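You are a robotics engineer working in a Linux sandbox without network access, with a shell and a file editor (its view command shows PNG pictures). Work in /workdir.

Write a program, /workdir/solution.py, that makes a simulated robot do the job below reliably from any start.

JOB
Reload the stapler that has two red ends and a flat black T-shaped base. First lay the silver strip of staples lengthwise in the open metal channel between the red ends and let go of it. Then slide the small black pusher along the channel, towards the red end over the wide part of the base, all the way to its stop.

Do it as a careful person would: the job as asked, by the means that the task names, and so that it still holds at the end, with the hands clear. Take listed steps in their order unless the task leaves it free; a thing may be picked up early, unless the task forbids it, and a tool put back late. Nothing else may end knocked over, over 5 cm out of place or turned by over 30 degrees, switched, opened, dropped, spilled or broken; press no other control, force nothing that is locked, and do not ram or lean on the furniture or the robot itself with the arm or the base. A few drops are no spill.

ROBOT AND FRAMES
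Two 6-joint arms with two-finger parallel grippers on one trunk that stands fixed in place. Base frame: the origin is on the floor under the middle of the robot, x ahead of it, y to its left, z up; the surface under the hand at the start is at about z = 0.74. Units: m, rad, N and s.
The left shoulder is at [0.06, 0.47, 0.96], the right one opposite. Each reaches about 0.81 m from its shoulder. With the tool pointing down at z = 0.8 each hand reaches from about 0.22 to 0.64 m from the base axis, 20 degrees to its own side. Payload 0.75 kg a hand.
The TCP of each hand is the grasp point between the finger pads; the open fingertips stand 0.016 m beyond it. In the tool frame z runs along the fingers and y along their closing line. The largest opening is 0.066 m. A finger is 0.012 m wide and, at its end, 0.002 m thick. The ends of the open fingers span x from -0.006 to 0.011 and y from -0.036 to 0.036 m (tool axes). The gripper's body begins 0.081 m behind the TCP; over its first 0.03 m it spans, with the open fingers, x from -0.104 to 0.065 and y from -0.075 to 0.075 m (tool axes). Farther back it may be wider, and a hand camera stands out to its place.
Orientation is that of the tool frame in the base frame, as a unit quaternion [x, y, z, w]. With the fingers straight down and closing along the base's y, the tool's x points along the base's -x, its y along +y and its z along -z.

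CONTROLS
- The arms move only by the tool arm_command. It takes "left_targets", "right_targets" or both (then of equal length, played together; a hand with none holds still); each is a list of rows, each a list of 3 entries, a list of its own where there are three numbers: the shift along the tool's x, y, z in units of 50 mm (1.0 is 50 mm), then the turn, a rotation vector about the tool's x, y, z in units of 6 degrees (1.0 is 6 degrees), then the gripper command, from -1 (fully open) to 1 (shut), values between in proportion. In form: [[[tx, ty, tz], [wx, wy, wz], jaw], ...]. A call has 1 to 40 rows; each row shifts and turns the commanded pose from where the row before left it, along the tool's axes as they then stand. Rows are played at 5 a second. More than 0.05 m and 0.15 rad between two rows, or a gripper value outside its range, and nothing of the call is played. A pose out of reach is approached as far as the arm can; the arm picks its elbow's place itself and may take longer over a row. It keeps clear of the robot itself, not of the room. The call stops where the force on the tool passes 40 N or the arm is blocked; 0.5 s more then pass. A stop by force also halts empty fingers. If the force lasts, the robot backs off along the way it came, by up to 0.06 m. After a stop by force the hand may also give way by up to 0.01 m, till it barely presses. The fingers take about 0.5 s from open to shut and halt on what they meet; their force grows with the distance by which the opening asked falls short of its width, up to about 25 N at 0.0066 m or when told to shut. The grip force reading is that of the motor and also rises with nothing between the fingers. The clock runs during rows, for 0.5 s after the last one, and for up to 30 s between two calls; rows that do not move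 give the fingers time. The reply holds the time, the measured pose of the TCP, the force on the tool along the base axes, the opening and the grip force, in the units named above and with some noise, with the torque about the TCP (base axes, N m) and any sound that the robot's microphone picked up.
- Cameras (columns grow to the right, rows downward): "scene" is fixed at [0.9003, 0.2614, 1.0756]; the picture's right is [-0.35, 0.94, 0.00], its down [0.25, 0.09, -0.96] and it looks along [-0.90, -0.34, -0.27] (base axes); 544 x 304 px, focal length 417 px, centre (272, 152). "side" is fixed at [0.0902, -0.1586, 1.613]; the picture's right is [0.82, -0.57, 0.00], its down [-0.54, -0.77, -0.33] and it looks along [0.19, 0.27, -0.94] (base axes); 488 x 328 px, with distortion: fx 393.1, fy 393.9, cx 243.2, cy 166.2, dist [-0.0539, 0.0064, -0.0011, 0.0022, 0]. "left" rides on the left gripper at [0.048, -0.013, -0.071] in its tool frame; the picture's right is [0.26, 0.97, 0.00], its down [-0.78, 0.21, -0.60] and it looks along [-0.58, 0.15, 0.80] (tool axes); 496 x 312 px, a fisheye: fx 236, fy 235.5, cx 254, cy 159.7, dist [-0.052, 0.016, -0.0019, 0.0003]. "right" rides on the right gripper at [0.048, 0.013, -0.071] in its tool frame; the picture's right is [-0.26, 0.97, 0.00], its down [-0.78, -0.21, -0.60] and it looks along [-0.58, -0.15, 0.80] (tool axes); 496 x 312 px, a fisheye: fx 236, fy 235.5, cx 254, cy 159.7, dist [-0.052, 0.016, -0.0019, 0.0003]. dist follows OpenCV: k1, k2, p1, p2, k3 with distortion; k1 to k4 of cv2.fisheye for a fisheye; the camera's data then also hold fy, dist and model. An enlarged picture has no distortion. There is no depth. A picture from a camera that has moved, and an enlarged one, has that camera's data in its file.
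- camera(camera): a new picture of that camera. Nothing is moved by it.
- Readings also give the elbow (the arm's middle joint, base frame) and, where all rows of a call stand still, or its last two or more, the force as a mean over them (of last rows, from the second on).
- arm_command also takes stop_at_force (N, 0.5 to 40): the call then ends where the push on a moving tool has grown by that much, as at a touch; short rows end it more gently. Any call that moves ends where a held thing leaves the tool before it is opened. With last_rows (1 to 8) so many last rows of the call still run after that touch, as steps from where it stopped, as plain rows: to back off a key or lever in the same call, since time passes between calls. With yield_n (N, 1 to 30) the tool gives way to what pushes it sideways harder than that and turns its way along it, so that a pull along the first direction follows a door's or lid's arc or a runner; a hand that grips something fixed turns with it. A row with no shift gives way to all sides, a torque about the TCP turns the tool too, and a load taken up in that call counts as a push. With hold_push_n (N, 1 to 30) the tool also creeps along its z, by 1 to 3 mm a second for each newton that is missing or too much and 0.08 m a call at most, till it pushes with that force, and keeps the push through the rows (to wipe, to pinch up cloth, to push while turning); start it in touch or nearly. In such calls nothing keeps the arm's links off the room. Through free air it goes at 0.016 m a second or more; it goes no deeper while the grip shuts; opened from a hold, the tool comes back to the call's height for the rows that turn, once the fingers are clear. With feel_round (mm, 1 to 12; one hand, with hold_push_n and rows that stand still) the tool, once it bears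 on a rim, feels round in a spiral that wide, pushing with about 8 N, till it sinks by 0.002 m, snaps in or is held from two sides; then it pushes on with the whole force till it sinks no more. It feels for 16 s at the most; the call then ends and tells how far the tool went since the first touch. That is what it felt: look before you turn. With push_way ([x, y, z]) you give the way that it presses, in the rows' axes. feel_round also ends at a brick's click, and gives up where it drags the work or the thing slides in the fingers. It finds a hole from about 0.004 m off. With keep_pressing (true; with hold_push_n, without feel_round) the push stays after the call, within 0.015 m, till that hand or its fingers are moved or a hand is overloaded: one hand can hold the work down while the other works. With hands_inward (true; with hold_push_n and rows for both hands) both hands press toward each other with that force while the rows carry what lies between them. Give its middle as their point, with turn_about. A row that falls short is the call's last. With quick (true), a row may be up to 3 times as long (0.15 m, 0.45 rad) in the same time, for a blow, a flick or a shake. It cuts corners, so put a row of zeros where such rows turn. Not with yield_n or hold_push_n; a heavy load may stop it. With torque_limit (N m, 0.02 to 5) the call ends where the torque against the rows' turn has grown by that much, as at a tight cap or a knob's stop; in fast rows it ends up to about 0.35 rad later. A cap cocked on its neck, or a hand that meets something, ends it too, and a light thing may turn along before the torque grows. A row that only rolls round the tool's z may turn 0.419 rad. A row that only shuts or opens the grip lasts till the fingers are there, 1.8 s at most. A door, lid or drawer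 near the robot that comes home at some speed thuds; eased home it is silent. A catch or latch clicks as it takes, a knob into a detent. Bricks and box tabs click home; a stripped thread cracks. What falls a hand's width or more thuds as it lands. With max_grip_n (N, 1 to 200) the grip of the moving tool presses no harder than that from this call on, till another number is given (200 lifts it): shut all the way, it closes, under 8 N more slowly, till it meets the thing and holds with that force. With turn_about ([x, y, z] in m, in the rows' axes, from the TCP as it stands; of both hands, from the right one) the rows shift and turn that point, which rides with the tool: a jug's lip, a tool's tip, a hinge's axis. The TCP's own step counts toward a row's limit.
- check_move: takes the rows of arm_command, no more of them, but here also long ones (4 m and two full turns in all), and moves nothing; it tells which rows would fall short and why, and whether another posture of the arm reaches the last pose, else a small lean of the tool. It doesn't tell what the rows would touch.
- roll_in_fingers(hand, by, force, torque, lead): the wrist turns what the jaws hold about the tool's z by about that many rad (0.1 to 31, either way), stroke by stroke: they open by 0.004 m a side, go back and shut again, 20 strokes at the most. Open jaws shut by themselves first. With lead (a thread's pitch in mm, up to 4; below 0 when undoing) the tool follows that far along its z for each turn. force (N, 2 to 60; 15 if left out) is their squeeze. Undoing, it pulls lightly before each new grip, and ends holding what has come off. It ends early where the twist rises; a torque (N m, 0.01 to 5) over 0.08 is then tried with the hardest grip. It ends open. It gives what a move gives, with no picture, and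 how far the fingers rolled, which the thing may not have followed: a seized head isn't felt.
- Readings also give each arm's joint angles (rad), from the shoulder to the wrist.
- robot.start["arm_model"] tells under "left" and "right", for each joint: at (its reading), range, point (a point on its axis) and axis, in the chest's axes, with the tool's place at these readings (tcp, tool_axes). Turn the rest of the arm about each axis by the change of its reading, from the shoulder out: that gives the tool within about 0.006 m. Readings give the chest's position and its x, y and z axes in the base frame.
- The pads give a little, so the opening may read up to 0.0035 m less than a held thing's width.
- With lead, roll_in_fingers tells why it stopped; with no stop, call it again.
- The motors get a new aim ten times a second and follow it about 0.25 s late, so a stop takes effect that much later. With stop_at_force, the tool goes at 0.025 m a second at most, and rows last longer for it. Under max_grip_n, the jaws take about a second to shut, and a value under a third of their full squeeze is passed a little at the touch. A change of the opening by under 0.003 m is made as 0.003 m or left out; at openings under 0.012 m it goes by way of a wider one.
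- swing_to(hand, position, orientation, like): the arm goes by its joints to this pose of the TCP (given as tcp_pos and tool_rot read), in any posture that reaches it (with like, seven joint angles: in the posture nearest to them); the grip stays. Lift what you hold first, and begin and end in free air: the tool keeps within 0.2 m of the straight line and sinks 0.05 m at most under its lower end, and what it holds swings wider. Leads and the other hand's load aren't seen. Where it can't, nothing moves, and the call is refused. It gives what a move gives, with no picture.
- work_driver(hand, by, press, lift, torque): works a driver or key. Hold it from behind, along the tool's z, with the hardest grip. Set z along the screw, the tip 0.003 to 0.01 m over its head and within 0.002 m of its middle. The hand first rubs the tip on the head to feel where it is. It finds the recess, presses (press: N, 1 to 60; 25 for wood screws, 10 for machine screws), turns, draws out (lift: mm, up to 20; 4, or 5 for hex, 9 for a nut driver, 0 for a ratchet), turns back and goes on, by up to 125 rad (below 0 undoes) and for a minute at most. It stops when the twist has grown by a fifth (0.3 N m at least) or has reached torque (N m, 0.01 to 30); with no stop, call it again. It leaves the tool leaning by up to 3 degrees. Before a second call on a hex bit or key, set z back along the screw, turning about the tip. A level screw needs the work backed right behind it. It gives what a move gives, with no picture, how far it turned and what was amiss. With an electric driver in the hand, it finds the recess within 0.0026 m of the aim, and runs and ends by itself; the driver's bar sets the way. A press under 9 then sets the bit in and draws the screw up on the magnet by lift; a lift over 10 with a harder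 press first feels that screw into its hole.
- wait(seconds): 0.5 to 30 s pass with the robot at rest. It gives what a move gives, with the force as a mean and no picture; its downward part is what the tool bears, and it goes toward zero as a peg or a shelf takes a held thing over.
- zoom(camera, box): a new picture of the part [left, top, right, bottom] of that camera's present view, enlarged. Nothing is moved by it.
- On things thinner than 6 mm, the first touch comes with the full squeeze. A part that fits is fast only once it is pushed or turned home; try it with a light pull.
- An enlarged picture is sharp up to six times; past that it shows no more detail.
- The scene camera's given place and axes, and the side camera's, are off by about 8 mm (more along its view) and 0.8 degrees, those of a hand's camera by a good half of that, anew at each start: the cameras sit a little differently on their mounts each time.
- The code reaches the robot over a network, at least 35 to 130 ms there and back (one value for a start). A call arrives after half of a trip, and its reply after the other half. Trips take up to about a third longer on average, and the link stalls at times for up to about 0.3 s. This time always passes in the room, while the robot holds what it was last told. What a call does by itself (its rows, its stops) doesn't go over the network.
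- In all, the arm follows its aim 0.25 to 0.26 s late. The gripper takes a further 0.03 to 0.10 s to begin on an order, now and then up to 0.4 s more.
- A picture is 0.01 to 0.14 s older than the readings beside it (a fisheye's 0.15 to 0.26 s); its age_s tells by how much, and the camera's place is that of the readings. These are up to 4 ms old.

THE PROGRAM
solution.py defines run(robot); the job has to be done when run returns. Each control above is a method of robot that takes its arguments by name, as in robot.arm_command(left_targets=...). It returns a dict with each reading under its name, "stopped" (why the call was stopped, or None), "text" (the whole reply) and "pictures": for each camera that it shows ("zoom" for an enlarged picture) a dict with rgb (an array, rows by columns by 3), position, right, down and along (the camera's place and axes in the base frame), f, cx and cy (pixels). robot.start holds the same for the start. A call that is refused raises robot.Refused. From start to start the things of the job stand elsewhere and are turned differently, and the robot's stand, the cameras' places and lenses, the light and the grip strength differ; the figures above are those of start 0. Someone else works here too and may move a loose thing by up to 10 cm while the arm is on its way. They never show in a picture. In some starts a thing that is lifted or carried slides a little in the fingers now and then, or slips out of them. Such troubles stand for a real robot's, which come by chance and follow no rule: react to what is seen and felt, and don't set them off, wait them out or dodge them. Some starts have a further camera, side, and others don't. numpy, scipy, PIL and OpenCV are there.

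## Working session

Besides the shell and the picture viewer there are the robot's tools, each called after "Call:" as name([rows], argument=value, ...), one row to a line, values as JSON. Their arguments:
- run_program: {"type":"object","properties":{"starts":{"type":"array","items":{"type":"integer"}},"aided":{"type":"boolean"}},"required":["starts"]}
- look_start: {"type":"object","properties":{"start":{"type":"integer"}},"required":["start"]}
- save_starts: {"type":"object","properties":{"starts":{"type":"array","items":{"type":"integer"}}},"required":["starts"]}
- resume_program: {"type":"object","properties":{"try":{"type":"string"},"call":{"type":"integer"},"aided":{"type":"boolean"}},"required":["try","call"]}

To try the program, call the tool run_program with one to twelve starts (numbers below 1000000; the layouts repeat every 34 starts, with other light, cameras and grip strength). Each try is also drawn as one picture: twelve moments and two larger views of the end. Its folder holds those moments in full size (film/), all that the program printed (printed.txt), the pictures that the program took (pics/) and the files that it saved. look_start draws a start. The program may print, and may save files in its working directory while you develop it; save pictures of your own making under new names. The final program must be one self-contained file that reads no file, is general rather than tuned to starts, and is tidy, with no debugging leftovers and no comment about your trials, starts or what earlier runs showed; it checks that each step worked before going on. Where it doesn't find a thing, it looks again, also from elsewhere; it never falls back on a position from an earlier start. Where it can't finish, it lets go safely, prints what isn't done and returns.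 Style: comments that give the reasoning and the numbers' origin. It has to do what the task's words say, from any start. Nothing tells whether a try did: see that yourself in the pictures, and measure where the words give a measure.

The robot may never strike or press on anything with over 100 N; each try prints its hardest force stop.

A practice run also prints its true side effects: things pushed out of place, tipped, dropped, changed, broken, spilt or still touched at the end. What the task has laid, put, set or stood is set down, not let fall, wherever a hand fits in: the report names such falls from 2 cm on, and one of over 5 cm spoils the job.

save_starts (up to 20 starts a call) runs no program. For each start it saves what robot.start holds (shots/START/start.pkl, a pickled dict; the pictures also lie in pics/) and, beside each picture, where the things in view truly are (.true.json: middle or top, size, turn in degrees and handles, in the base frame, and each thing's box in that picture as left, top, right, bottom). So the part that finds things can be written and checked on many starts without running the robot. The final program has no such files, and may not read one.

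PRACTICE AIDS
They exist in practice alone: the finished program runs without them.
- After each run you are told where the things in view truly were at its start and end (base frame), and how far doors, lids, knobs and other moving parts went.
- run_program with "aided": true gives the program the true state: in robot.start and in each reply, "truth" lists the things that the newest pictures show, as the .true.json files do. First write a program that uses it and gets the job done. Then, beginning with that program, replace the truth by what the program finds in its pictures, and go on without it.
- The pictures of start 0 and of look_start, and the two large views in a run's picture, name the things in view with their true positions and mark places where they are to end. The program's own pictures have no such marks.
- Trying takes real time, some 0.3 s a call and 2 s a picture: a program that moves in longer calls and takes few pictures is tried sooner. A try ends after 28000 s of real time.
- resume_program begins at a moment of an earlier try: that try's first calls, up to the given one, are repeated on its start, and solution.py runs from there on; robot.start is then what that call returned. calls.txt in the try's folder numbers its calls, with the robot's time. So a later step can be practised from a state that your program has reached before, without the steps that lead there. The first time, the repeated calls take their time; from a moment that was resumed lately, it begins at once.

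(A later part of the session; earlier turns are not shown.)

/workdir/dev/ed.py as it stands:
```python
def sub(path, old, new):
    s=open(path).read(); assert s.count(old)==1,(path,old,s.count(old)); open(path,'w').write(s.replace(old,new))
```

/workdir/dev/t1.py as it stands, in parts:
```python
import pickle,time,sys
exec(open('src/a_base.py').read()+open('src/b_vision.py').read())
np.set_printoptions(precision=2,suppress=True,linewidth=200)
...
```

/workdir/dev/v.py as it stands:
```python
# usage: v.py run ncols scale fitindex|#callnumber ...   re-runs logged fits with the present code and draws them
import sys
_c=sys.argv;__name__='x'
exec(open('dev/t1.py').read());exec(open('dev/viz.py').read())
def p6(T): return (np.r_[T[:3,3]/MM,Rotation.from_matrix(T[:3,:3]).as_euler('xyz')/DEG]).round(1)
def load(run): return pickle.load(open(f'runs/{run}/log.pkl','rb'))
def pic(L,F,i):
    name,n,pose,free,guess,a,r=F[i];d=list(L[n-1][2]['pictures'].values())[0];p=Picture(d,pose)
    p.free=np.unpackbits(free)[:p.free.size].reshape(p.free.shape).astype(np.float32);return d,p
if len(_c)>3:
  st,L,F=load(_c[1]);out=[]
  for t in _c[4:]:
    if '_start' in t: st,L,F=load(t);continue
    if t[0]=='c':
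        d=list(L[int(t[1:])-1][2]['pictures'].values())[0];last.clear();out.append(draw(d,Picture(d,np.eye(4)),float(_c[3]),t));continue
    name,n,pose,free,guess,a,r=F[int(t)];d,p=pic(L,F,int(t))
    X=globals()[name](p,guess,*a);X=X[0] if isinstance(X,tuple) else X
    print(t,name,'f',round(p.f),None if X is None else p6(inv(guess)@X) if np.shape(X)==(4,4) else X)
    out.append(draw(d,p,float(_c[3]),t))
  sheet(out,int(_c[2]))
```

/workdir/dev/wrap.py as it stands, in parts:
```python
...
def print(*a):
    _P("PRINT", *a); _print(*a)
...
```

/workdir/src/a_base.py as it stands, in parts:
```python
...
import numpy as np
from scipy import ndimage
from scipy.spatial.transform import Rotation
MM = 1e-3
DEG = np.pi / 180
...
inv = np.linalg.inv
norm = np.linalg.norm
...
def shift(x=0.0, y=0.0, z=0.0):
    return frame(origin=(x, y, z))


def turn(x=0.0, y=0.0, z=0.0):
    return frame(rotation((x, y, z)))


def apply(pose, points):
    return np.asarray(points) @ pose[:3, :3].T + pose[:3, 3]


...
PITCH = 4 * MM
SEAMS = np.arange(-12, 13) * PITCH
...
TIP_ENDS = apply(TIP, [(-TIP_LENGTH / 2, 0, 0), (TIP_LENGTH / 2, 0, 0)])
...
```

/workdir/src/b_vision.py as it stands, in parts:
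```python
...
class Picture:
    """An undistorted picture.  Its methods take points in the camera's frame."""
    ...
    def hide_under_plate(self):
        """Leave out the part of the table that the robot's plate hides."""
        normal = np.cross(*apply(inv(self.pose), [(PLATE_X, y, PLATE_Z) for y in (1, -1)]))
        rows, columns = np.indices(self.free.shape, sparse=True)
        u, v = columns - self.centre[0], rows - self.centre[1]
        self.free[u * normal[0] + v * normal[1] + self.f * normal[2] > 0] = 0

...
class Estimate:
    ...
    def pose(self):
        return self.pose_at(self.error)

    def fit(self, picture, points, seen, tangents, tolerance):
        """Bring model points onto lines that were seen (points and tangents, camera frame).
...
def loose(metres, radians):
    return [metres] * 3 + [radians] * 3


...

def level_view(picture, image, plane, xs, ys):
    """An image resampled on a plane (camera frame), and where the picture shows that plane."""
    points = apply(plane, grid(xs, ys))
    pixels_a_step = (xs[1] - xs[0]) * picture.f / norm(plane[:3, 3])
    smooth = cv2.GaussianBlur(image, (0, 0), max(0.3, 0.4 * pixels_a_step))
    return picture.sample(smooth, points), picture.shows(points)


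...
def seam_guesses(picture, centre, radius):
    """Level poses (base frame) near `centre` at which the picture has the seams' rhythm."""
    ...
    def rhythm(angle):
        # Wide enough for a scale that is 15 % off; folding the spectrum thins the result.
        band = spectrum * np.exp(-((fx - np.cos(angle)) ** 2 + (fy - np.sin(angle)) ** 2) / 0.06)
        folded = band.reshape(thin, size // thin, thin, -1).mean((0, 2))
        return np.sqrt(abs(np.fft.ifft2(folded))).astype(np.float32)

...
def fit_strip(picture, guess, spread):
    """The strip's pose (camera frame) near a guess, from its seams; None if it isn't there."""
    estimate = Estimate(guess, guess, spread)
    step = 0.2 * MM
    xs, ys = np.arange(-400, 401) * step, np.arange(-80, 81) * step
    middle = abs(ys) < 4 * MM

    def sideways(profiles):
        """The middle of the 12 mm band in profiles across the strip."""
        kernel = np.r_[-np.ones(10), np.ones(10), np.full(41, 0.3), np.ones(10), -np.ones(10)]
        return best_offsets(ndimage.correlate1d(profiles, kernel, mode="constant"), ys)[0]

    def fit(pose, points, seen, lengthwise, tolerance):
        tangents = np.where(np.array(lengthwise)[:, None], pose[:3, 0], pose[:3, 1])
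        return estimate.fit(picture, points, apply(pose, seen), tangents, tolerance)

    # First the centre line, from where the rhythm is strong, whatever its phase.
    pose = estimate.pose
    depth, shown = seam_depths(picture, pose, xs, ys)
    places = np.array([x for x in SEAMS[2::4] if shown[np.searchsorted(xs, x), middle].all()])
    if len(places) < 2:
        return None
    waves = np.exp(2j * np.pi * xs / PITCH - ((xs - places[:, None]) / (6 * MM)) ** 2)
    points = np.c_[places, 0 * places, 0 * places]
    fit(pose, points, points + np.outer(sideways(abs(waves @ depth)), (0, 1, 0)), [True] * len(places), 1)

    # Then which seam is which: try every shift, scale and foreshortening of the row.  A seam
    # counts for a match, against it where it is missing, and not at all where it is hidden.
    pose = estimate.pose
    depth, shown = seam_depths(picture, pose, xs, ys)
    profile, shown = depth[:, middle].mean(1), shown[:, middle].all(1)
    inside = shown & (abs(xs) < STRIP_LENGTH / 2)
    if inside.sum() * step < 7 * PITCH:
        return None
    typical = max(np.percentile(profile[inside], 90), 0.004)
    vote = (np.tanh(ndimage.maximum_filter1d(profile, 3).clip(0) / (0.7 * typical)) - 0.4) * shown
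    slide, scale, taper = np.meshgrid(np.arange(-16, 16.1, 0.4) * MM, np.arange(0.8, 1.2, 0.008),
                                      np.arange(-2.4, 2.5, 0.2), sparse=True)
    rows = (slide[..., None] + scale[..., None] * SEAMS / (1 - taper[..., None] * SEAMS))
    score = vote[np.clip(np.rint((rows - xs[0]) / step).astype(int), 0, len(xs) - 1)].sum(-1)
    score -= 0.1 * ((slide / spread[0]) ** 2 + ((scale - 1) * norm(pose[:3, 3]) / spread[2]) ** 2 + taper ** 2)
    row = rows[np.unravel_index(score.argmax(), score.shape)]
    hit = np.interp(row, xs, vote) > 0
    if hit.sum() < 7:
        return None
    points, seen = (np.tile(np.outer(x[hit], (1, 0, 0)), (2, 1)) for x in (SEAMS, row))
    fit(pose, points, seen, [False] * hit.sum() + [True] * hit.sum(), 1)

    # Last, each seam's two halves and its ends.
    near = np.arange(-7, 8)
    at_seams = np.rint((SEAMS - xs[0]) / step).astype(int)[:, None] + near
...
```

View /workdir/runs/015_start43/film.png

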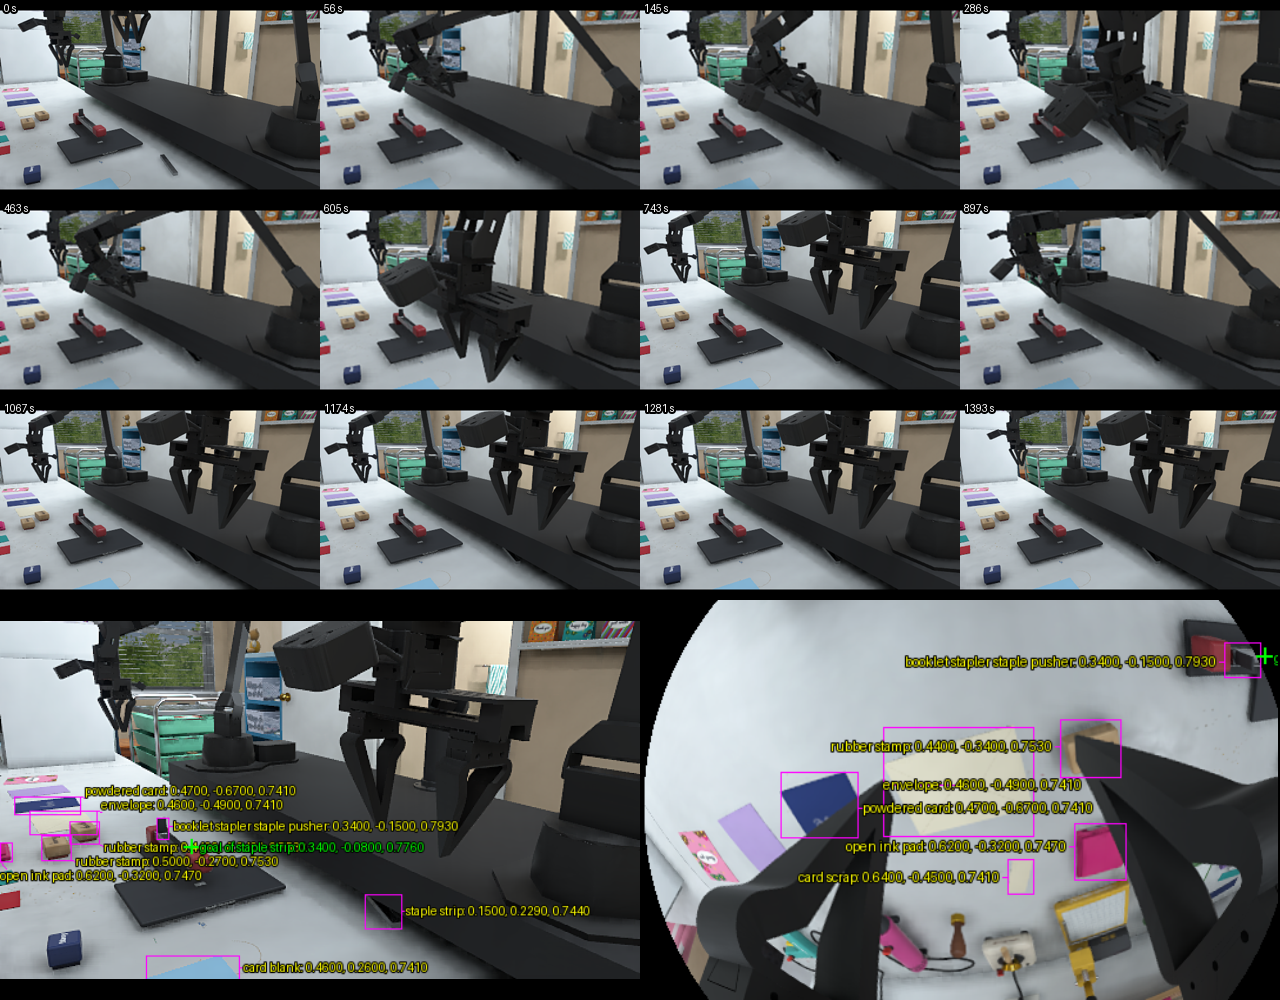

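```bash
cd /workdir && cat > dev/t17.py <<'E'
import sys,glob,re,numpy as np,json
M={}
for d in sorted(glob.glob('runs/0*')):
    try: L=open(d+'/out.txt').read().split('\n')
    except: continue
    if int(d[5:8]) in(12,13): continue
    P=[]
    for l in L:
        m=re.search(r'TRUTH staple strip \[(.*?)\] (\S+)',l)
        if m:
            p=[float(x) for x in m[1].split(',')]
            if p[2]>.746 or 0: break
            P.append(p+[float(m[2])])
        if '>> drag' in l: break
    if P:
        P=np.array(P);v=P[-1]-P[0]
        if np.hypot(*v[:2])>.012: print(d[5:],P[0,:2],P[-1,:2],round(np.hypot(*v[:2]),3),round(np.degrees(np.arctan2(v[1],v[0]))))
r=np.random.default_rng(0);O=[]
for s in range(34):
    for f in glob.glob(f'shots/{s}/pics/*.true.json'):
        for t in json.load(open(f))['things']:
            if t['name']=='staple strip': a=t
    h=np.radians(a['yaw']+90)
    O.append(a['centre'][0]+r.uniform(.06,.1,5000)*np.cos(r.uniform(.5,np.pi,5000))+.05*abs(np.cos(h))+.006*abs(np.sin(h)))
O=np.array(O)
print([(x,round((O<x).mean()*.35*100,2)) for x in(.16,.17,.175,.18,.19,.2,.21,.22,.24)])
E
python3 dev/t17.py | sed 's/np.float64//g'; grep -n -B8 "arm stopped" runs/015_start38/out.txt | sed 's/  */ /g; s/\[ /[/g' | cut -c1-170; python3 - <<'E'
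import pickle
st,L,F=pickle.load(open('/workdir/runs/015_start38/log.pkl','rb'))
for n,k,r in L:
    if any('out of reach' in key for key in r): print({a:b for a,b in r.items() if a.startswith('left') or a=='stopped'})
E
```

```text
008_start15 [0.541 0.251] [0.482 0.21 ] 0.072 -145
008_start3 [0.358 0.228] [0.366 0.296] 0.068 83
009_start15 [0.541 0.251] [0.472 0.203] 0.084 -145
010_start11 [0.243 0.253] [0.269 0.318] 0.07 68
010_start16 [0.399 0.274] [0.382 0.325] 0.054 108
011_start22 [0.282 0.279] [0.366 0.252] 0.088 -18
011_start23 [0.33  0.273] [0.269 0.301] 0.067 155
011_start26 [0.283 0.321] [0.186 0.32 ] 0.097 -179
011_start27 [0.308 0.325] [0.272 0.238] 0.094 -112
011_start28 [0.319 0.222] [0.309 0.296] 0.075 98
011_start29 [0.287 0.176] [0.24  0.221] 0.065 136
014_start26 [0.283 0.321] [0.201 0.332] 0.083 172
015_start37 [0.358 0.228] [0.29  0.241] 0.069 169
015_start38 [0.261 0.152] [0.189 0.188] 0.08 153
015_start40 [0.289 0.188] [0.367 0.192] 0.078 3
015_start41 [0.316 0.316] [0.291 0.382] 0.071 111
015_start43 [0.238 0.239] [0.15  0.229] 0.089 -174
015_start45 [0.243 0.253] [0.166 0.208] 0.089 -150
[(0.16, (0.0)), (0.17, (0.04)), (0.175, (0.08)), (0.18, (0.16)), (0.19, (0.43)), (0.2, (0.92)), (0.21, (1.61)), (0.22, (2.42)), (0.24, (4.21))]
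64-#34 fit33 fit_strip None 
65-#35 fit34 fit_strip [-8.9 2.1 -0. -0.2 0.3 -0.2] 
66->> approach
67- plan left 5.25 strip [198.9 182.9 752. 0. 0. -140.2] grasp [-20. 0.3 -2.3 -8.7 -23.8 3.5] target [-20. 0. 54. 0. 0. 180.] cpu 0.6
68-#36 t=41.5 left move [-47.2 45.4 -22.1 6. 5.1 0.5] miss [1. -0.9 2.1] w 0.0657 F [10.9, -8.5, -5.3]
69-#37 fit35 fit_strip [-1.9 1.4 -2.9 -0.1 -0.5 -0.6] 
70->> pick 
71-#38 t=44.8 left move [-10.1 4.2 -64.7 0.3 -0.1 -0.6] miss [0.9 -1.4 10.8] w 0.0657 F [3.2, -1.7, 5.1]
72:PRINT Setback: the left arm stopped: left hand out of reach, approached as far as the arm can
{'stopped': None, 'left_tcp_pos': [0.2145, 0.2018, 0.8211], 'left_tool_rot': [-0.359, 0.906, -0.012, -0.224], 'left_contact_force': [3.2, -1.7, 5.1], 'left_torque': [0.18, 0.29, -0.22], 'left_grip_width': 0.0657, 'left_grip_force': 0.2, 'left_joint angles': [0.78, 0.276, 0.0, 2.178, 0.536, 0.93, 1.157], 'left_elbow': [0.159, 0.3718, 1.232], 'left hand out of reach, approached as far as the arm can': "row 12 (row 12: the arm would meet the robot's body; short by 0.003 m and 0.0 rad)", "left joints allow a turn about the tool's z of": [1.571, 0.0]}
```

```bash
cd /workdir && sed -n '/>> drag/,/>> approach/p' runs/015_start45/out.txt | sed 's/  */ /g; s/\[ /[/g' | cut -c1-150
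```

```text
>> drag 
#38 t=52.0 left move [28.9 0.5 -66.1 -0.8 0.6 0.3] miss [1.6 -1.4 -0.6] w 0.066 F [-9.5, 7.8, 4.9]
#39 fit31 fit_strip [-0.1 2.5 2.9 0. 0.9 -0.8] 
 see_strip tips [59.7 -18. 50.3 -0.4 -33.8 146.8] skew [-1.5 1.8 8.8] cpu 0.1
 open_to 0 0.0 cpu 0.0
#41 t=56.7 left move [-12.2 3.1 -35.4 -0.2 1.2 -0.4] miss [0.5 -0.1 0.4] w 0.0 F [4.8, -2.1, 6.3]
#42 fit32 fit_strip [3.5 1.8 0.1 -0.2 0.4 -0.3] 
 see_strip tips [48.1 -10.7 15.4 -0.7 -34.2 147.3] skew [-1.2 1.6 9.1] cpu 0.1
#43 t=58.8 left move [-18.4 3.4 -8.6 -0.5 0.8 -0.6] miss [1.1 -0.3 0.2] w 0.0 F [3.9, -2.5, 5.2]
#44 t=60.0 left move [-1.1 0.3 -4.2 0.2 -0.3 0.1] miss [0.3 0.6 0.1] w 0.0 F [6.3, -1.7, 14.0]
 TRUTH staple strip [0.21, 0.207, 0.744] -60.0
#45 t=64.6 left move [89.7 -0.6 -0.1 0.1 -0.5 0.2] miss [-1.8 -1.4 -2.2] w 0.0 F [-12.5, 8.1, 5.3]
#46 t=67.0 left move [1.8 1.4 32.2 0. -0.8 0.1] miss [-3. 0.4 -2.1] w 0.0 F [11.3, -9.8, -10.5]
>> let_go left
 open_to 0.016 0.0161 cpu 0.0
#48 t=70.8 left move [0. 0. 104.9 0. 0. 0. ] miss [-0.4 1.9 -0.6] w 0.0161 F [-1.9, -0.5, -9.1]
 open_to 0.066 0.0656 cpu 0.0
>> approach
```

```bash
cd /workdir && for r in 012 013; do grep -E "TRUTH staple|PRINT dragged" runs/${r}_start12/out.txt | sed 's/  */ /g; s/TRUTH staple strip/S/' | tr '\n' ';'; echo; done; grep -nE "fit_strip|>> find|move" runs/015_start43/out.txt | sed -n 8,50p | sed 's/  */ /g; s/\[ /[/g' | cut -c1-70 | tr '\n' ';'
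```

```text
 S [0.282, 0.282, 0.744] 0.0;
 S [0.282, 0.282, 0.744] 0.0; S [0.317, 0.278, 0.744] 1.0; S [0.318, 0.278, 0.744] 1.0;PRINT dragged 0.04 0.006 [0.319, 0.276, 0.749]; S [0.284, 0.276, 0.744] 1.0; S [0.284, 0.275, 0.744] 1.0;PRINT dragged -0.04 0.006 [0.284, 0.274, 0.749]; S [0.254, 0.271, 0.744] 2.0;PRINT dragged -0.04 0.01 [0.254, 0.269, 0.748]; S [0.224, 0.265, 0.744] 2.0; S [0.222, 0.264, 0.744] 2.0;PRINT dragged -0.04 0.01 [0.222, 0.262, 0.749]; S [0.222, 0.265, 0.744] 2.0;
22:#12 t=25.4 left move [-21.1 31.2 -28. 3.4 -0.5 -1.5] miss [0.1 -2.3;23:#13 fit5 fit_strip [-0.7 0.6 -7.8 0.3 -0.2 -0.6] ;26:#14 t=29.5 left move [1.7 3.3 -62. 0.7 0.5 0.2] miss [-1.9 -0.5 -0.;27:#15 fit6 fit_strip None ;31:#16 t=31.8 left move [0. 0. 88.1 0. 0. 0. ] miss [1.4 0.5 -1.1] w 0;35:>> find_strip;36:#20 fit8 fit_strip None ;37:#20 fit9 fit_strip None ;38:#21 fit10 fit_strip None ;39:#21 fit11 fit_strip None ;40:#22 fit12 fit_strip None ;41:#22 fit13 fit_strip None ;42:#23 fit14 fit_strip None ;43:#23 fit15 fit_strip None ;44:#25 fit16 fit_strip None ;45:#25 fit17 fit_strip None ;46:#26 fit18 fit_strip None ;47:#26 fit19 fit_strip None ;48:#26 fit20 fit_strip None ;49:#26 fit21 fit_strip None ;50:#27 fit22 fit_strip None ;51:#27 fit23 fit_strip None ;52:#28 fit24 fit_strip None ;53:#28 fit25 fit_strip None ;54:#29 t=41.0 left move [9.5 -12.9 11.1 -14.1 3.9 -73.6] miss [1.3 1.2;55:#31 fit26 fit_strip None ;56:#31 fit27 fit_strip None ;57:#32 fit28 fit_strip None ;58:#32 fit29 fit_strip None ;59:#33 fit30 fit_strip None ;60:#33 fit31 fit_strip None ;61:#34 fit32 fit_strip None ;62:#34 fit33 fit_strip None ;63:#35 fit34 fit_strip None ;64:#35 fit35 fit_strip None ;65:#36 t=45.4 left move [108.7 -1.2 0.1 -0.4 -17.1 0. ] miss [0.9 0.1 ;66:#38 fit36 fit_strip None ;67:#38 fit37 fit_strip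 None ;68:#39 fit38 fit_strip None ;69:#39 fit39 fit_strip None ;70:#40 fit40 fit_strip None ;71:#40 fit41 fit_strip None ;72:#41 fit42 fit_strip None ;
```

```bash
cd /workdir && cat dev/t12.py; cat > dev/t18.py <<'E'
# strips partly hidden by a painted half-plane: how often are they found, and where
import sys,glob
_a=sys.argv;sys.argv=['x'];exec(open('dev/v.py').read())
r=np.random.default_rng(0);res={}
for run in sorted(glob.glob('runs/014*')+glob.glob('runs/015*')):
    if run.endswith('43'): continue
    st,L,F=load(run[5:]);n=0
    for i,f in enumerate(F):
        if f[0]=='fit_strip' and f[6] is not None and f[5][0][0]==.015 and n<3:
            n+=1;X=f[6]
            for part in(.35,.5,.7):
                d,p=pic(L,F,i);free=p.free.copy();s=r.choice([-1,1]);a=r.uniform(-.7,.7)
                E=apply(X@shift(s*(part-.5)*.1)@turn(z=a),[(0,.02*s,0),(0,-.02*s,0)]);nrm=np.cross(*E)
                if nrm@apply(X,(s*.05,0,0))<0: nrm=-nrm
                v,u=np.indices(free.shape);m=(u-p.centre[0])*nrm[0]+(v-p.centre[1])*nrm[1]+p.f*nrm[2]>0
                d=dict(d);d['rgb']=np.where(m[...,None],45,d['rgb']);p=Picture(d,p.pose);p.free=free*~m;p.free=p.free.astype(np.float32)
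                c=(p.pose@X)[:3,3];Y=None
                for g in seam_guesses(p,np.r_[c[:2],.752],.1):
                    Y=fit_strip(p,inv(p.pose)@g,f[5][0])
                    if Y is not None: break
                res.setdefault((part,p.pose[2,3]<1.02 and p.pose[0,3]<.6),[]).append('-' if Y is None else round(abs((inv(X)@Y)[0,3])/MM))
for k in sorted(res): print(k[0],'hand' if k[1] else 'fixed',*res[k])
E
time python3 dev/t18.py
```

```text
# re-run logged strip fits with the present code (finger masks rebuilt), compare
import sys,glob
_c0=sys.argv;sys.argv=sys.argv[:1]
exec(open('dev/v.py').read())
tot=collections.Counter()
for run in sorted(glob.glob('runs/0*')):
    run=run[5:]
    if not any(run.startswith(p) for p in _c0[2:]):continue
    st,L,F=load(run);M={}
    for i,f in enumerate(F):
        name,n,pose,free,guess,a,r=f;cam=L[n-1][1]['camera']
        if name=='fit_fingers': M[cam]=r[0];continue
        if name!=_c0[1]:continue
        d=list(L[n-1][2]['pictures'].values())[0];p=Picture(d,pose);w=None
        if cam in M:
            w=[c[2][cam+'_grip_width'] for c in L[:n] if cam+'_grip_width' in c[2]][-1]
            p.hide([x.moved(M[cam]) for x in fingers(w,.085)],1.2*MM)
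        if name!='fit_strip': d,p=pic(L,F,i)
        X=globals()[name](p,guess,*a);tot['n']+=1
        if (X is None)!=(r is None): print(run,i,cam,w,'was',r is not None,'now',X is not None)
        elif X is not None:
            e=p6(inv(r)@X)
            if abs(e[:3]).max()>1.5 or abs(e[3:]).max()>2: print(run,i,cam,w,'change',e,'from guess',p6(inv(guess)@X))
print(tot)
0.35 fixed - 40 14 12 - - 4 14 19 - 1 8 - 2 13 17 11 -
0.35 hand 9 0 5 0 4 4 4 - 12 4 - 8 - 4 0 40 - 20 0 4 1 - 4 -
0.5 fixed 7 52 3 16 - - 33 17 18 39 - 32 0 2 37 40 12 3
0.5 hand 4 0 4 32 4 4 4 - - 4 0 12 12 0 0 12 32 0 0 4 32 4 4 4
0.7 fixed 9 1 13 16 - - 1 13 18 18 16 4 28 25 1 22 12 -
0.7 hand 4 8 4 0 0 4 0 16 12 12 0 4 4 0 0 0 23 0 12 4 4 12 0 12
real	0m53.677s
user	1m7.173s
sys	0m1.246s
```

```bash
cd /workdir && python3 - <<'E'
exec(open('dev/ed.py').read())
sub('src/b_vision.py','np.arange(-400, 401) * step','np.arange(-550, 551) * step')
sub('src/b_vision.py','''    points = np.c_[places, 0 * places, 0 * places]
    fit(pose, points, points + np.outer(sideways(abs(waves @ depth)), (0, 1, 0)), [True] * len(places), 1)
''','''    rhythm = abs(waves @ depth)
    strong = rhythm.sum(1) >= 0.3 * rhythm.sum(1).max()
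    points = np.outer(places[strong], (1, 0, 0))
    fit(pose, points, points + np.outer(sideways(rhythm[strong]), (0, 1, 0)), [True] * len(points), 1)
''')
sub('src/b_vision.py','''    slide, scale, taper = np.meshgrid(np.arange(-16, 16.1, 0.4) * MM, np.arange(0.8, 1.2, 0.008),
                                      np.arange(-2.4, 2.5, 0.2), sparse=True)
    rows = (slide[..., None] + scale[..., None] * SEAMS / (1 - taper[..., None] * SEAMS))
    score = vote[np.clip(np.rint((rows - xs[0]) / step).astype(int), 0, len(xs) - 1)].sum(-1)
    score -= 0.1 * ((slide / spread[0]) ** 2 + ((scale - 1) * norm(pose[:3, 3]) / spread[2]) ** 2 + taper ** 2)
    row = rows[np.unravel_index(score.argmax(), score.shape)]
''','''    phase, scale, taper, x = np.ix_(np.arange(-2, 2, 0.4) * MM, np.arange(0.8, 1.2, 0.008),
                                    np.arange(-2.4, 2.5, 0.2), np.arange(-24, 25) * PITCH)
    rows = phase + scale * x / (1 - taper * x)
    score = sliding_window_view(np.interp(rows, xs, vote), len(SEAMS), -1).sum(-1)
    farther = (scale - 1) * norm(pose[:3, 3])
    score -= 0.1 * (((phase + SEAMS) / spread[0]) ** 2 + (farther / spread[2]) ** 2 + taper ** 2)
    row = sliding_window_view(rows, len(SEAMS), -1)[np.unravel_index(score.argmax(), score.shape)]
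''')
sub('src/a_base.py','from scipy import ndimage','from numpy.lib.stride_tricks import sliding_window_view\nfrom scipy import ndimage')
E
time python3 dev/t18.py
```

```text
0.35 fixed - 57 30 32 - - 35 36 13 14 1 4 4 2 3 48 3 -
0.35 hand 5 0 5 4 16 0 16 - 4 16 4 4 16 16 12 4 4 4 0 16 16 16 5 4
0.5 fixed 1 1 3 8 - 14 3 13 12 28 30 1 0 2 11 30 1 -
0.5 hand 4 0 4 0 4 4 4 - 4 4 0 4 0 0 0 4 4 0 0 4 4 4 4 4
0.7 fixed 2 1 4 8 - - 1 10 12 13 15 4 28 22 1 17 0 -
0.7 hand 4 8 0 0 0 0 0 16 4 4 0 4 4 0 0 0 1 0 0 4 4 0 0 0
real	0m55.391s
user	1m7.381s
sys	0m1.036s
```

```bash
cd /workdir && sed -i "s/if name!='fit_strip': d,p=pic(L,F,i)/if name!='fit_strip' or run>'011': d,p=pic(L,F,i)/; s/    st,L,F=load(run);M={}/    if run=='015_start43':continue\n    st,L,F=load(run);M={}/" dev/t12.py && time python3 dev/t12.py fit_strip 011 014 015 | sed 's/  */ /g; s/\[ /[/g' | cut -c1-140
```

```text
011_start19 26 right 0.0659 change [12.3 -0. -0.4 -0. -0.2 0. ] from guess [27.1 -1.4 0.5 -0. -0.2 0.7]
011_start21 29 right 0.066 change [10.5 -0.3 -3.2 0. -1.3 0.1] from guess [23.1 -1.4 -0.8 -0. -0.4 -0.1]
011_start22 36 right 0.066 change [7.7 0. 0.5 -0. 0.1 0. ] from guess [22. -0.3 1.6 -0. 0.2 -0.1]
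011_start23 31 right 0.0656 change [10.7 0.2 1.7 -0. 0.6 -0.1] from guess [25.1 -2.3 1.7 -0. 0.7 -0.1]
011_start25 12 left 0.0109 change [4. -0. -0. 0. -0. 0.] from guess [0. -0. -0. -0.6 -0. -0.1]
011_start25 27 right 0.0657 change [8.3 -0. -0.5 0. -0.2 0. ] from guess [22. -1.8 1.3 -0. 0.1 -0.2]
011_start26 37 left 0.0659 change [8. 0. -0. -0. 0. 0.] from guess [-6.9 -0. -3.4 -0.2 -0.8 -0.7]
011_start26 46 left 0.0109 change [4. -0. 0. 0. 0. 0.] from guess [-0.2 -0.3 -6.1 -0.2 13.9 -0.1]
011_start26 62 right 0.0655 change [10.7 0.1 1.7 -0.1 0.6 -0.1] from guess [25.6 0.4 2. 0.1 0.4 0.1]
011_start27 51 right 0.0659 change [8.6 -0.1 -0.8 -0. -0.3 -0. ] from guess [22.5 -1.8 0.9 -0.1 0.1 -0.1]
011_start29 32 right 0.0659 change [8. 0. -0.1 -0. -0.1 0. ] from guess [22.7 2.1 1.3 0.1 -0.4 -0. ]
011_start30 3 scene None was True now False
011_start30 28 right 0.0659 change [8.6 -0.1 -0.8 0. -0.3 0. ] from guess [22.1 0.2 0.7 0.1 0.1 0. ]
011_start31 31 right 0.066 change [12.2 -0. -0.3 -0. -0.1 -0. ] from guess [26.3 1.8 0.6 -0. 0.3 -0.3]
011_start33 11 left 0.0108 change [-4. -0. -0. -0. 0. 0.] from guess [-4. 0.2 0. -0.1 -0.2 0.2]
011_start33 31 right 0.066 change [9.6 -0.2 -2.2 0. -0.9 0.1] from guess [22.5 -0.7 0.9 -0. -0. -0.2]
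014_start14 4 scene None change [-34.2 -4.5 2.5 0.3 -0.5 -0.4] from guess [-26.9 -12.2 8.3 0.4 1. 1.7]
014_start14 31 right 0.0655 change [12.4 0. -0.5 -0. -0.2 0. ] from guess [25.8 0.8 1.1 0. 0.4 -0. ]
014_start15 38 right 0.0658 change [8.3 -0.1 -0.4 -0. -0.2 -0. ] from guess [22. -2.5 0.5 -0. 0.2 0.1]
014_start25 31 right 0.066 change [8.3 -0. -0.4 0. -0.2 0. ] from guess [21.6 -0.8 1.1 -0.1 0.3 -0.1]
014_start26 9 scene None change [3.3 0.8 -0.5 0. -0.1 0.1] from guess [1.5 2.3 -0.2 -0.5 0.1 -1.1]
014_start26 32 right 0.0655 change [8.1 -0. -0.1 0. -0.1 0. ] from guess [21.2 -0.2 2.3 -0.1 0.2 0.1]
014_start30 3 scene None was True now False
014_start30 28 right 0.0655 change [8.3 -0. -0.4 0. -0.2 0. ] from guess [21.9 -0.2 0.6 0. 0.1 0. ]
014_start9 23 right 0.0659 change [3.9 0. 0.3 -0. 0.1 -0. ] from guess [-2.9 -1.7 0.3 0.2 -0. -0. ]
014_start9 29 right 0.0655 change [8. -0. 0. 0. -0. -0.] from guess [23.3 -1.4 -0. 0. -0.3 -0.1]
015_start34 18 left 0.066 change [-4. 0. -0. -0. -0. -0.] from guess [-19.4 -0.8 -1.1 -0.5 2. 2.4]
015_start34 41 right 0.0657 change [6.1 0.2 2.6 -0. 0.9 -0.1] from guess [21.2 -0.9 0.9 -0.1 0.4 -0.1]
015_start35 26 right 0.0657 change [8.1 -0. -0.2 -0. -0.1 -0. ] from guess [22.8 0.1 0.3 0.1 -0.3 0.1]
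015_start37 16 left 0.0107 change [-4. 0. -0. -0. -0.1 0. ] from guess [-4. -0. -0. 0. -0. 0.1]
015_start37 32 right 0.0656 change [8.1 -0. -0.1 0. -0.1 -0. ] from guess [21.6 -1.1 2.3 -0.1 0.3 -0.1]
015_start38 53 side None change [-11.9 0.1 -0.3 -0.1 -0.1 -0. ] from guess [-27.7 1. -3.2 -0.3 -0.7 4.8]
015_start38 54 left 0.0657 change [-8. -0. 0.1 0. -0.3 -0. ] from guess [-23.8 1.3 -2.4 -0.3 0.4 -0.1]
015_start38 80 right 0.066 change [14.1 -0.2 -3.1 0. -1.4 0. ] from guess [26.4 0.8 0.7 -0. 0.1 0.1]
015_start39 28 right 0.0659 change [9. -0.1 -1.3 0. -0.5 0. ] from guess [22.1 -1.3 0.8 -0.1 0.1 -0.1]
015_start40 57 right 0.066 change [12.1 -0. -0.1 -0. -0.1 -0.1] from guess [26. -0.1 1.2 -0. 0.4 0. ]
015_start41 34 right 0.0658 change [9.2 -0.2 -1.5 0. -0.6 0.1] from guess [22.2 -1.5 0.6 -0. 0.1 0.3]
015_start42 28 right 0.0661 change [11.6 0. 0.5 0. 0.2 0. ] from guess [25.3 -0.8 1.2 -0.1 0.4 -0.2]
015_start44 44 right 0.0661 change [8.7 -0.1 -0.9 0. -0.4 0. ] from guess [22.5 0.3 0.3 -0.1 -0.1 -0. ]
015_start45 4 scene None was True now False
015_start45 27 left 0.066 was False now True
015_start45 29 left 0.066 was False now True
015_start45 30 left 0.066 change [-4. -0. 0. -0. 0. 0.] from guess [-9. 1.7 -9.4 -0.1 0.5 -1.1]
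015_start45 32 left 0.0 change [-4. -0. 0. 0. -0. -0.] from guess [-0.5 1.8 0.1 -0.2 0.4 -0.3]
015_start45 61 right 0.0656 change [10.5 0.1 1.9 -0. 0.7 -0.1] from guess [25.1 -0.1 1.2 -0.1 0.3 -0. ]
Counter({'n': 595})
real	1m4.413s
user	1m57.718s
sys	0m1.191s
```

```bash
cd /workdir && python3 dev/v.py 011_start30 3 0.8 3 015_start45 4 014_start14 4
```

```text
3 fit_strip f 2116 None
4 fit_strip f 1893 None
4 fit_strip f 2116 [-26.9 -12.2   8.3   0.4   1.    1.7]
```

View /workdir/dev/m1.png

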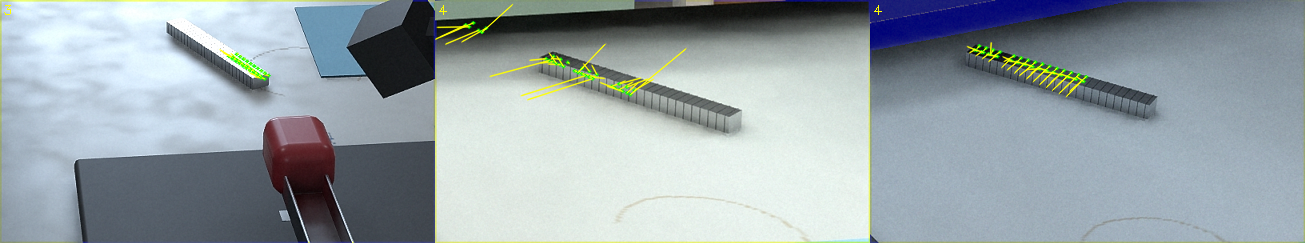

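```bash
cd /workdir && cat > dev/t19.py <<'E'
import sys,glob,os
_a=sys.argv;sys.argv=['x'];exec(open('dev/v.py').read())
if not os.path.exists('dev/fx.pkl'):
  D=[];seen=set()
  for run in sorted(glob.glob('runs/00[89]*')+glob.glob('runs/01[0145]*')):
    st,L,F=load(run[5:]);T=None;TT=[]
    for c in L:
        for t in c[2].get('truth') or []:
            if t['name']=='staple strip': T=np.array(t['centre'])
        TT.append(T)
    for i,f in enumerate(F[:60]):
        if f[0]!='fit_strip' or f[5][0][0]!=.015: continue
        cam=L[f[1]-1][1]['camera'];T=TT[f[1]-1]
        key=(run.split('_')[1],cam,tuple(T.round(2)))
        if T[0]>.16 and norm((f[2]@f[4])[:2,3]-T[:2])<.06 and key not in seen:
            seen.add(key);D.append((run[5:],i,cam,list(L[f[1]-1][2]['pictures'].values())[0],f[2],f[3],f[4],T))
  pickle.dump(D,open('dev/fx.pkl','wb'))
D=pickle.load(open('dev/fx.pkl','rb'))
new=open('src/b_vision.py').read();cut=lambda s:s[s.index('def level_view'):]
V={'old':cut(open('dev/v011/b_vision.py').read()),'new':cut(new)}
exec(open('dev/variants.py').read())
for k,src in V.items():
    exec(src);R={}
    for run,i,cam,d,pose,free,g,T in D:
        p=Picture(d,pose);p.free=np.unpackbits(free)[:p.free.size].reshape(p.free.shape).astype(np.float32);p.hide_under_plate()
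        X=fit_strip(p,g,loose(.015,4*DEG))
        R.setdefault(cam if cam in('scene','side') else 'hand',[]).append(np.nan if X is None else norm((pose@X)[:2,3]-T[:2])/MM)
    print(k,*[f'| {c} n={len(v)} none={np.isnan(v).sum()} med={np.nanmedian(v):.0f} top={np.sort(np.nan_to_num(v))[-4:].round()}' for c,v in R.items()])
E
cat > dev/variants.py <<'E'
V['nostrong']=V['new'].replace('>= 0.3 * rhythm','>= 0.0 * rhythm')
V['prior3']=V['new'].replace('(((phase + SEAMS) / spread[0]) ** 2','(3*((phase + SEAMS) / spread[0]) ** 2')
V['both']=V['prior3'].replace('>= 0.3 * rhythm','>= 0.0 * rhythm')
V['vote.3']=V['new'].replace('- 0.4) * shown','- 0.3) * shown')
E
time python3 dev/t19.py
```

```text
old | scene n=60 none=8 med=14 top=[33. 33. 35. 38.] | hand n=66 none=1 med=6 top=[15. 15. 16. 16.] | side n=4 none=0 med=8 top=[ 6.  6.  9. 10.]
new | scene n=60 none=10 med=12 top=[30. 33. 33. 38.] | hand n=66 none=0 med=6 top=[15. 15. 16. 16.] | side n=4 none=0 med=8 top=[ 6.  6.  9. 10.]
nostrong | scene n=60 none=10 med=12 top=[30. 33. 33. 38.] | hand n=66 none=0 med=6 top=[15. 15. 16. 16.] | side n=4 none=0 med=8 top=[ 6.  6.  9. 10.]
prior3 | scene n=60 none=9 med=13 top=[33. 33. 35. 38.] | hand n=66 none=0 med=6 top=[15. 15. 16. 16.] | side n=4 none=0 med=8 top=[ 6.  6.  9. 10.]
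both | scene n=60 none=9 med=13 top=[33. 33. 35. 38.] | hand n=66 none=0 med=6 top=[15. 15. 16. 16.] | side n=4 none=0 med=8 top=[ 6.  6.  9. 10.]
vote.3 | scene n=60 none=11 med=13 top=[30. 33. 33. 38.] | hand n=66 none=0 med=6 top=[15. 15. 16. 16.] | side n=4 none=0 med=8 top=[ 6.  6.  9. 10.]
real	1m20.053s
user	2m31.771s
sys	0m2.425s
```

```bash
cd /workdir && python3 - <<'E'
exec(open('dev/ed.py').read())
sub('src/b_vision.py','''    rhythm = abs(waves @ depth)
    strong = rhythm.sum(1) >= 0.3 * rhythm.sum(1).max()
    points = np.outer(places[strong], (1, 0, 0))
    fit(pose, points, points + np.outer(sideways(rhythm[strong]), (0, 1, 0)), [True] * len(points), 1)
''','''    points = np.outer(places, (1, 0, 0))
    fit(pose, points, points + np.outer(sideways(abs(waves @ depth)), (0, 1, 0)), [True] * len(places), 1)
''')
E
python3 dev/t18.py; grep -c "^#.*fit_strip None" runs/015*/out.txt | tr '\n' ' ' | sed 's/runs\/015_start//g; s/\/out.txt//g'; echo; sed -n '/>> pick/,/>> let_go/p' runs/015_start36/out.txt | grep -v fit | sed 's/  */ /g; s/\[ /[/g; s/cpu.*//' | cut -c1-160
```

```text
0.35 fixed - 57 14 34 - - 21 36 13 - 1 4 4 2 3 48 3 -
0.35 hand 5 0 5 4 16 0 16 - 4 0 4 4 20 16 12 4 4 4 0 16 20 16 5 4
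0.5 fixed 1 1 3 8 - - 3 13 12 28 30 1 0 2 11 30 1 -
0.5 hand 4 0 4 0 4 4 4 - 4 4 0 4 0 0 0 4 4 0 0 4 4 4 4 4
0.7 fixed 2 1 4 8 - - 1 10 12 13 15 4 28 22 1 17 0 -
0.7 hand 4 8 0 0 0 0 0 16 4 4 0 4 4 0 0 0 1 0 0 4 4 0 0 0
34:15 35:0 36:0 37:1 38:43 39:0 40:21 41:1 42:0 43:2418 44:16 45:21 
>> pick 
#11 t=26.7 left move [-18.3 -14.8 -67.3 -2.1 0.4 -0.3] miss [0.1 -1.2 1.2] w 0.0659 F [2.9, -1.5, 4.9]
 see_strip tips [-0.5 -0.6 47.7 -0.3 -24.2 -0.4] skew [2.4 -0.4 -0.3] 
 open_to 0.024 0.0238 
#14 t=30.9 left move [0.1 0. -36.8 -0.3 0.2 0.5] miss [-0.5 1.3 -1. ] w 0.0238 F [-3.7, 2.3, 5.6]
 see_strip tips [1.5 1. 8.5 0.2 -24.1 -0.3] skew [2.1 -0.5 -0.4] 
#16 t=32.7 left move [0.9 -1.6 -12.5 -0.1 -0.2 0.2] miss [1.1 -1.7 1.7] w 0.0238 F [-8.8, 7.0, 5.3]
#17 t=33.9 left move [-1.1 1.7 -1.7 0.5 0.1 -0. ] miss [0.2 -0.6 0.9] w 0.0238 F [2.3, -1.7, 4.0]
 see_strip tips [-0.9 -0.5 -3.3 -0.2 -24. 0.2] skew [2.2 -0.7 -0.4] 
 open_to 0 0.0108 
 TRUTH staple strip [0.397, 0.316, 0.781] 175.0
#20 t=38.2 left move [0. 0. 40. 0. 0. 0.] miss [-1.3 1.3 -2.9] w 0.0108 F [-1.4, -0.2, -8.7]
 find_stapler [402.6 -40.9 740. 0. 0. 89.3] 
>> place left 
>> carry left 
 TRUTH staple strip [0.392, 0.18, 0.77] -33.0
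 TRUTH staple strip [0.397, 0.148, 0.773] -1.0
#25 t=52.2 left move [4.8 -162.4 -0.2 -0.3 0.3 -175.6] miss [1.7 1. -1.6] w 0.0108 F [-11.0, 6.2, 3.8]
 TRUTH staple strip [0.397, 0.151, 0.823] -1.0
#26 t=54.4 left move [0. 0. 55.7 0. 0. 0. ] miss [-0.9 1.8 -4.9] w 0.0108 F [-0.9, 0.0, -8.8]
 TRUTH staple strip [0.404, -0.056, 0.821] -1.0
#27 t=58.2 left move [3.9 -212.7 4.6 -1. -0.2 0.1] miss [0.8 3.3 -4.4] w 0.0108 F [-15.1, 19.4, 0.6]
 see_stapler tips [-3.9 -13.7 84.4] skew [1.7 1. -0.6] ends [[44.9 -13.3 77.6] [-55.1 -13.1 76.8]] grasp [-1.2 0.3 -0.9 -0.2 -24.5 -0.7] 
 TRUTH staple strip [0.391, -0.069, 0.809] -1.0
#30 t=61.0 left move [-13.6 -14.7 -9.3 -0.5 -1.7 0.1] miss [0.4 1.4 -2.6] w 0.0108 F [-1.2, 2.4, 6.1]
 see_stapler tips [-16.9 -0.6 72.8] skew [1.5 1. -0.6] ends [[31.8 0.1 65.8] [-68.2 -0.3 65.5]] grasp [-1.3 0.5 -0.9 -0.2 -24.5 -1.1] 
 TRUTH staple strip [0.391, -0.071, 0.796] -1.0
#33 t=63.4 left move [-0.2 -1.8 -13.7 -0.2 -0.2 -0.2] miss [0.1 -0.4 0.1] w 0.0108 F [3.3, -3.4, 4.1]
 see_stapler tips [-18.7 -1.2 59. ] skew [1.3 1.1 -0.5] ends [[30.1 -1. 51.9] [-69.9 -0.9 51.8]] grasp [-1.3 0.3 -0.9 -0. -24.5 -0.8] 
 TRUTH staple strip [0.391, -0.071, 0.787] 0.0
#36 t=65.5 left move [-0.9 -0. -8.4 -0.1 -0.1 0.1] miss [1.3 0.3 0.1] w 0.0108 F [-0.3, 2.1, 4.5]
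 see_stapler tips [-18.6 -1.1 50.6] skew [1.4 0.9 -0.5] ends [[30.2 -0.6 43.6] [-69.8 -0.8 43.4]] grasp [-1.3 0.4 -0.8 0. -24.5 -0.9] 
>> let_go left
```

```bash
cd /workdir && cat > dev/t20.py <<'E'
import sys,glob
_a=sys.argv;sys.argv=['x'];exec(open('dev/v.py').read())
for run in sorted(sum((glob.glob(f'runs/{p}*') for p in _a[1:]),[])):
    if run.endswith('015_start43'): continue
    st,L,F=load(run[5:]);M={};seq=[];last=None;t=0
    for f in F:
        name,n,pose,free,guess,a,r=f;cam=L[n-1][1]['camera']
        if name=='fit_fingers': M[cam]=r[0]
        if name=='fit_strip' and r is not None and cam in M:
            c=[c[2] for c in L[:n] if cam+'_grip_width' in c[2]][-1];w=c[cam+'_grip_width']
            b=-apply(inv(r)@M[cam],TIP_ENDS)[:,2].min()/MM
            if .02<w<.03: pre=b;t0=c['t']
            if .008<w<.013:
                if last is None: seq.append(f'pre {pre:.1f}');b0=b
                if last is None or abs(b-last)>.5: seq.append(f'{b:.1f}@{c["t"]-t0:.0f}')
                last=b;t=c['t']-t0
    if last is not None and (len(seq)>2 or pre-b0>1): print(run[5:],*seq,f'held {t:.0f}s')
E
python3 dev/t20.py 007 008 009 010 011 014 015
```

```text
008_start15 pre 5.1 5.2@4 4.0@4 4.5@4 3.8@4 held 20s
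008_start8 pre 5.7 6.1@4 5.3@21 held 26s
009_start15 pre 3.9 4.8@4 5.6@4 held 20s
009_start24 pre 5.8 5.9@4 2.8@26 7.9@4 7.2@11 held 19s
009_start4 pre 6.2 6.7@4 5.4@14 held 27s
010_start13 pre 6.4 7.1@5 5.6@18 held 27s
010_start17 pre 6.2 4.8@17 3.0@28 1.8@32 held 34s
011_start22 pre 6.4 7.4@4 6.0@32 held 44s
011_start23 pre 5.5 5.7@4 4.1@16 held 32s
011_start27 pre 5.5 5.4@4 4.1@15 held 23s
011_start28 pre 5.7 6.0@4 5.2@15 held 25s
014_start15 pre 5.5 5.6@6 7.3@10 held 26s
014_start30 pre 5.7 5.7@4 4.6@22 held 35s
015_start36 pre 5.3 5.5@4 2.9@24 held 32s
015_start37 pre 5.6 6.7@4 4.0@21 held 36s
```

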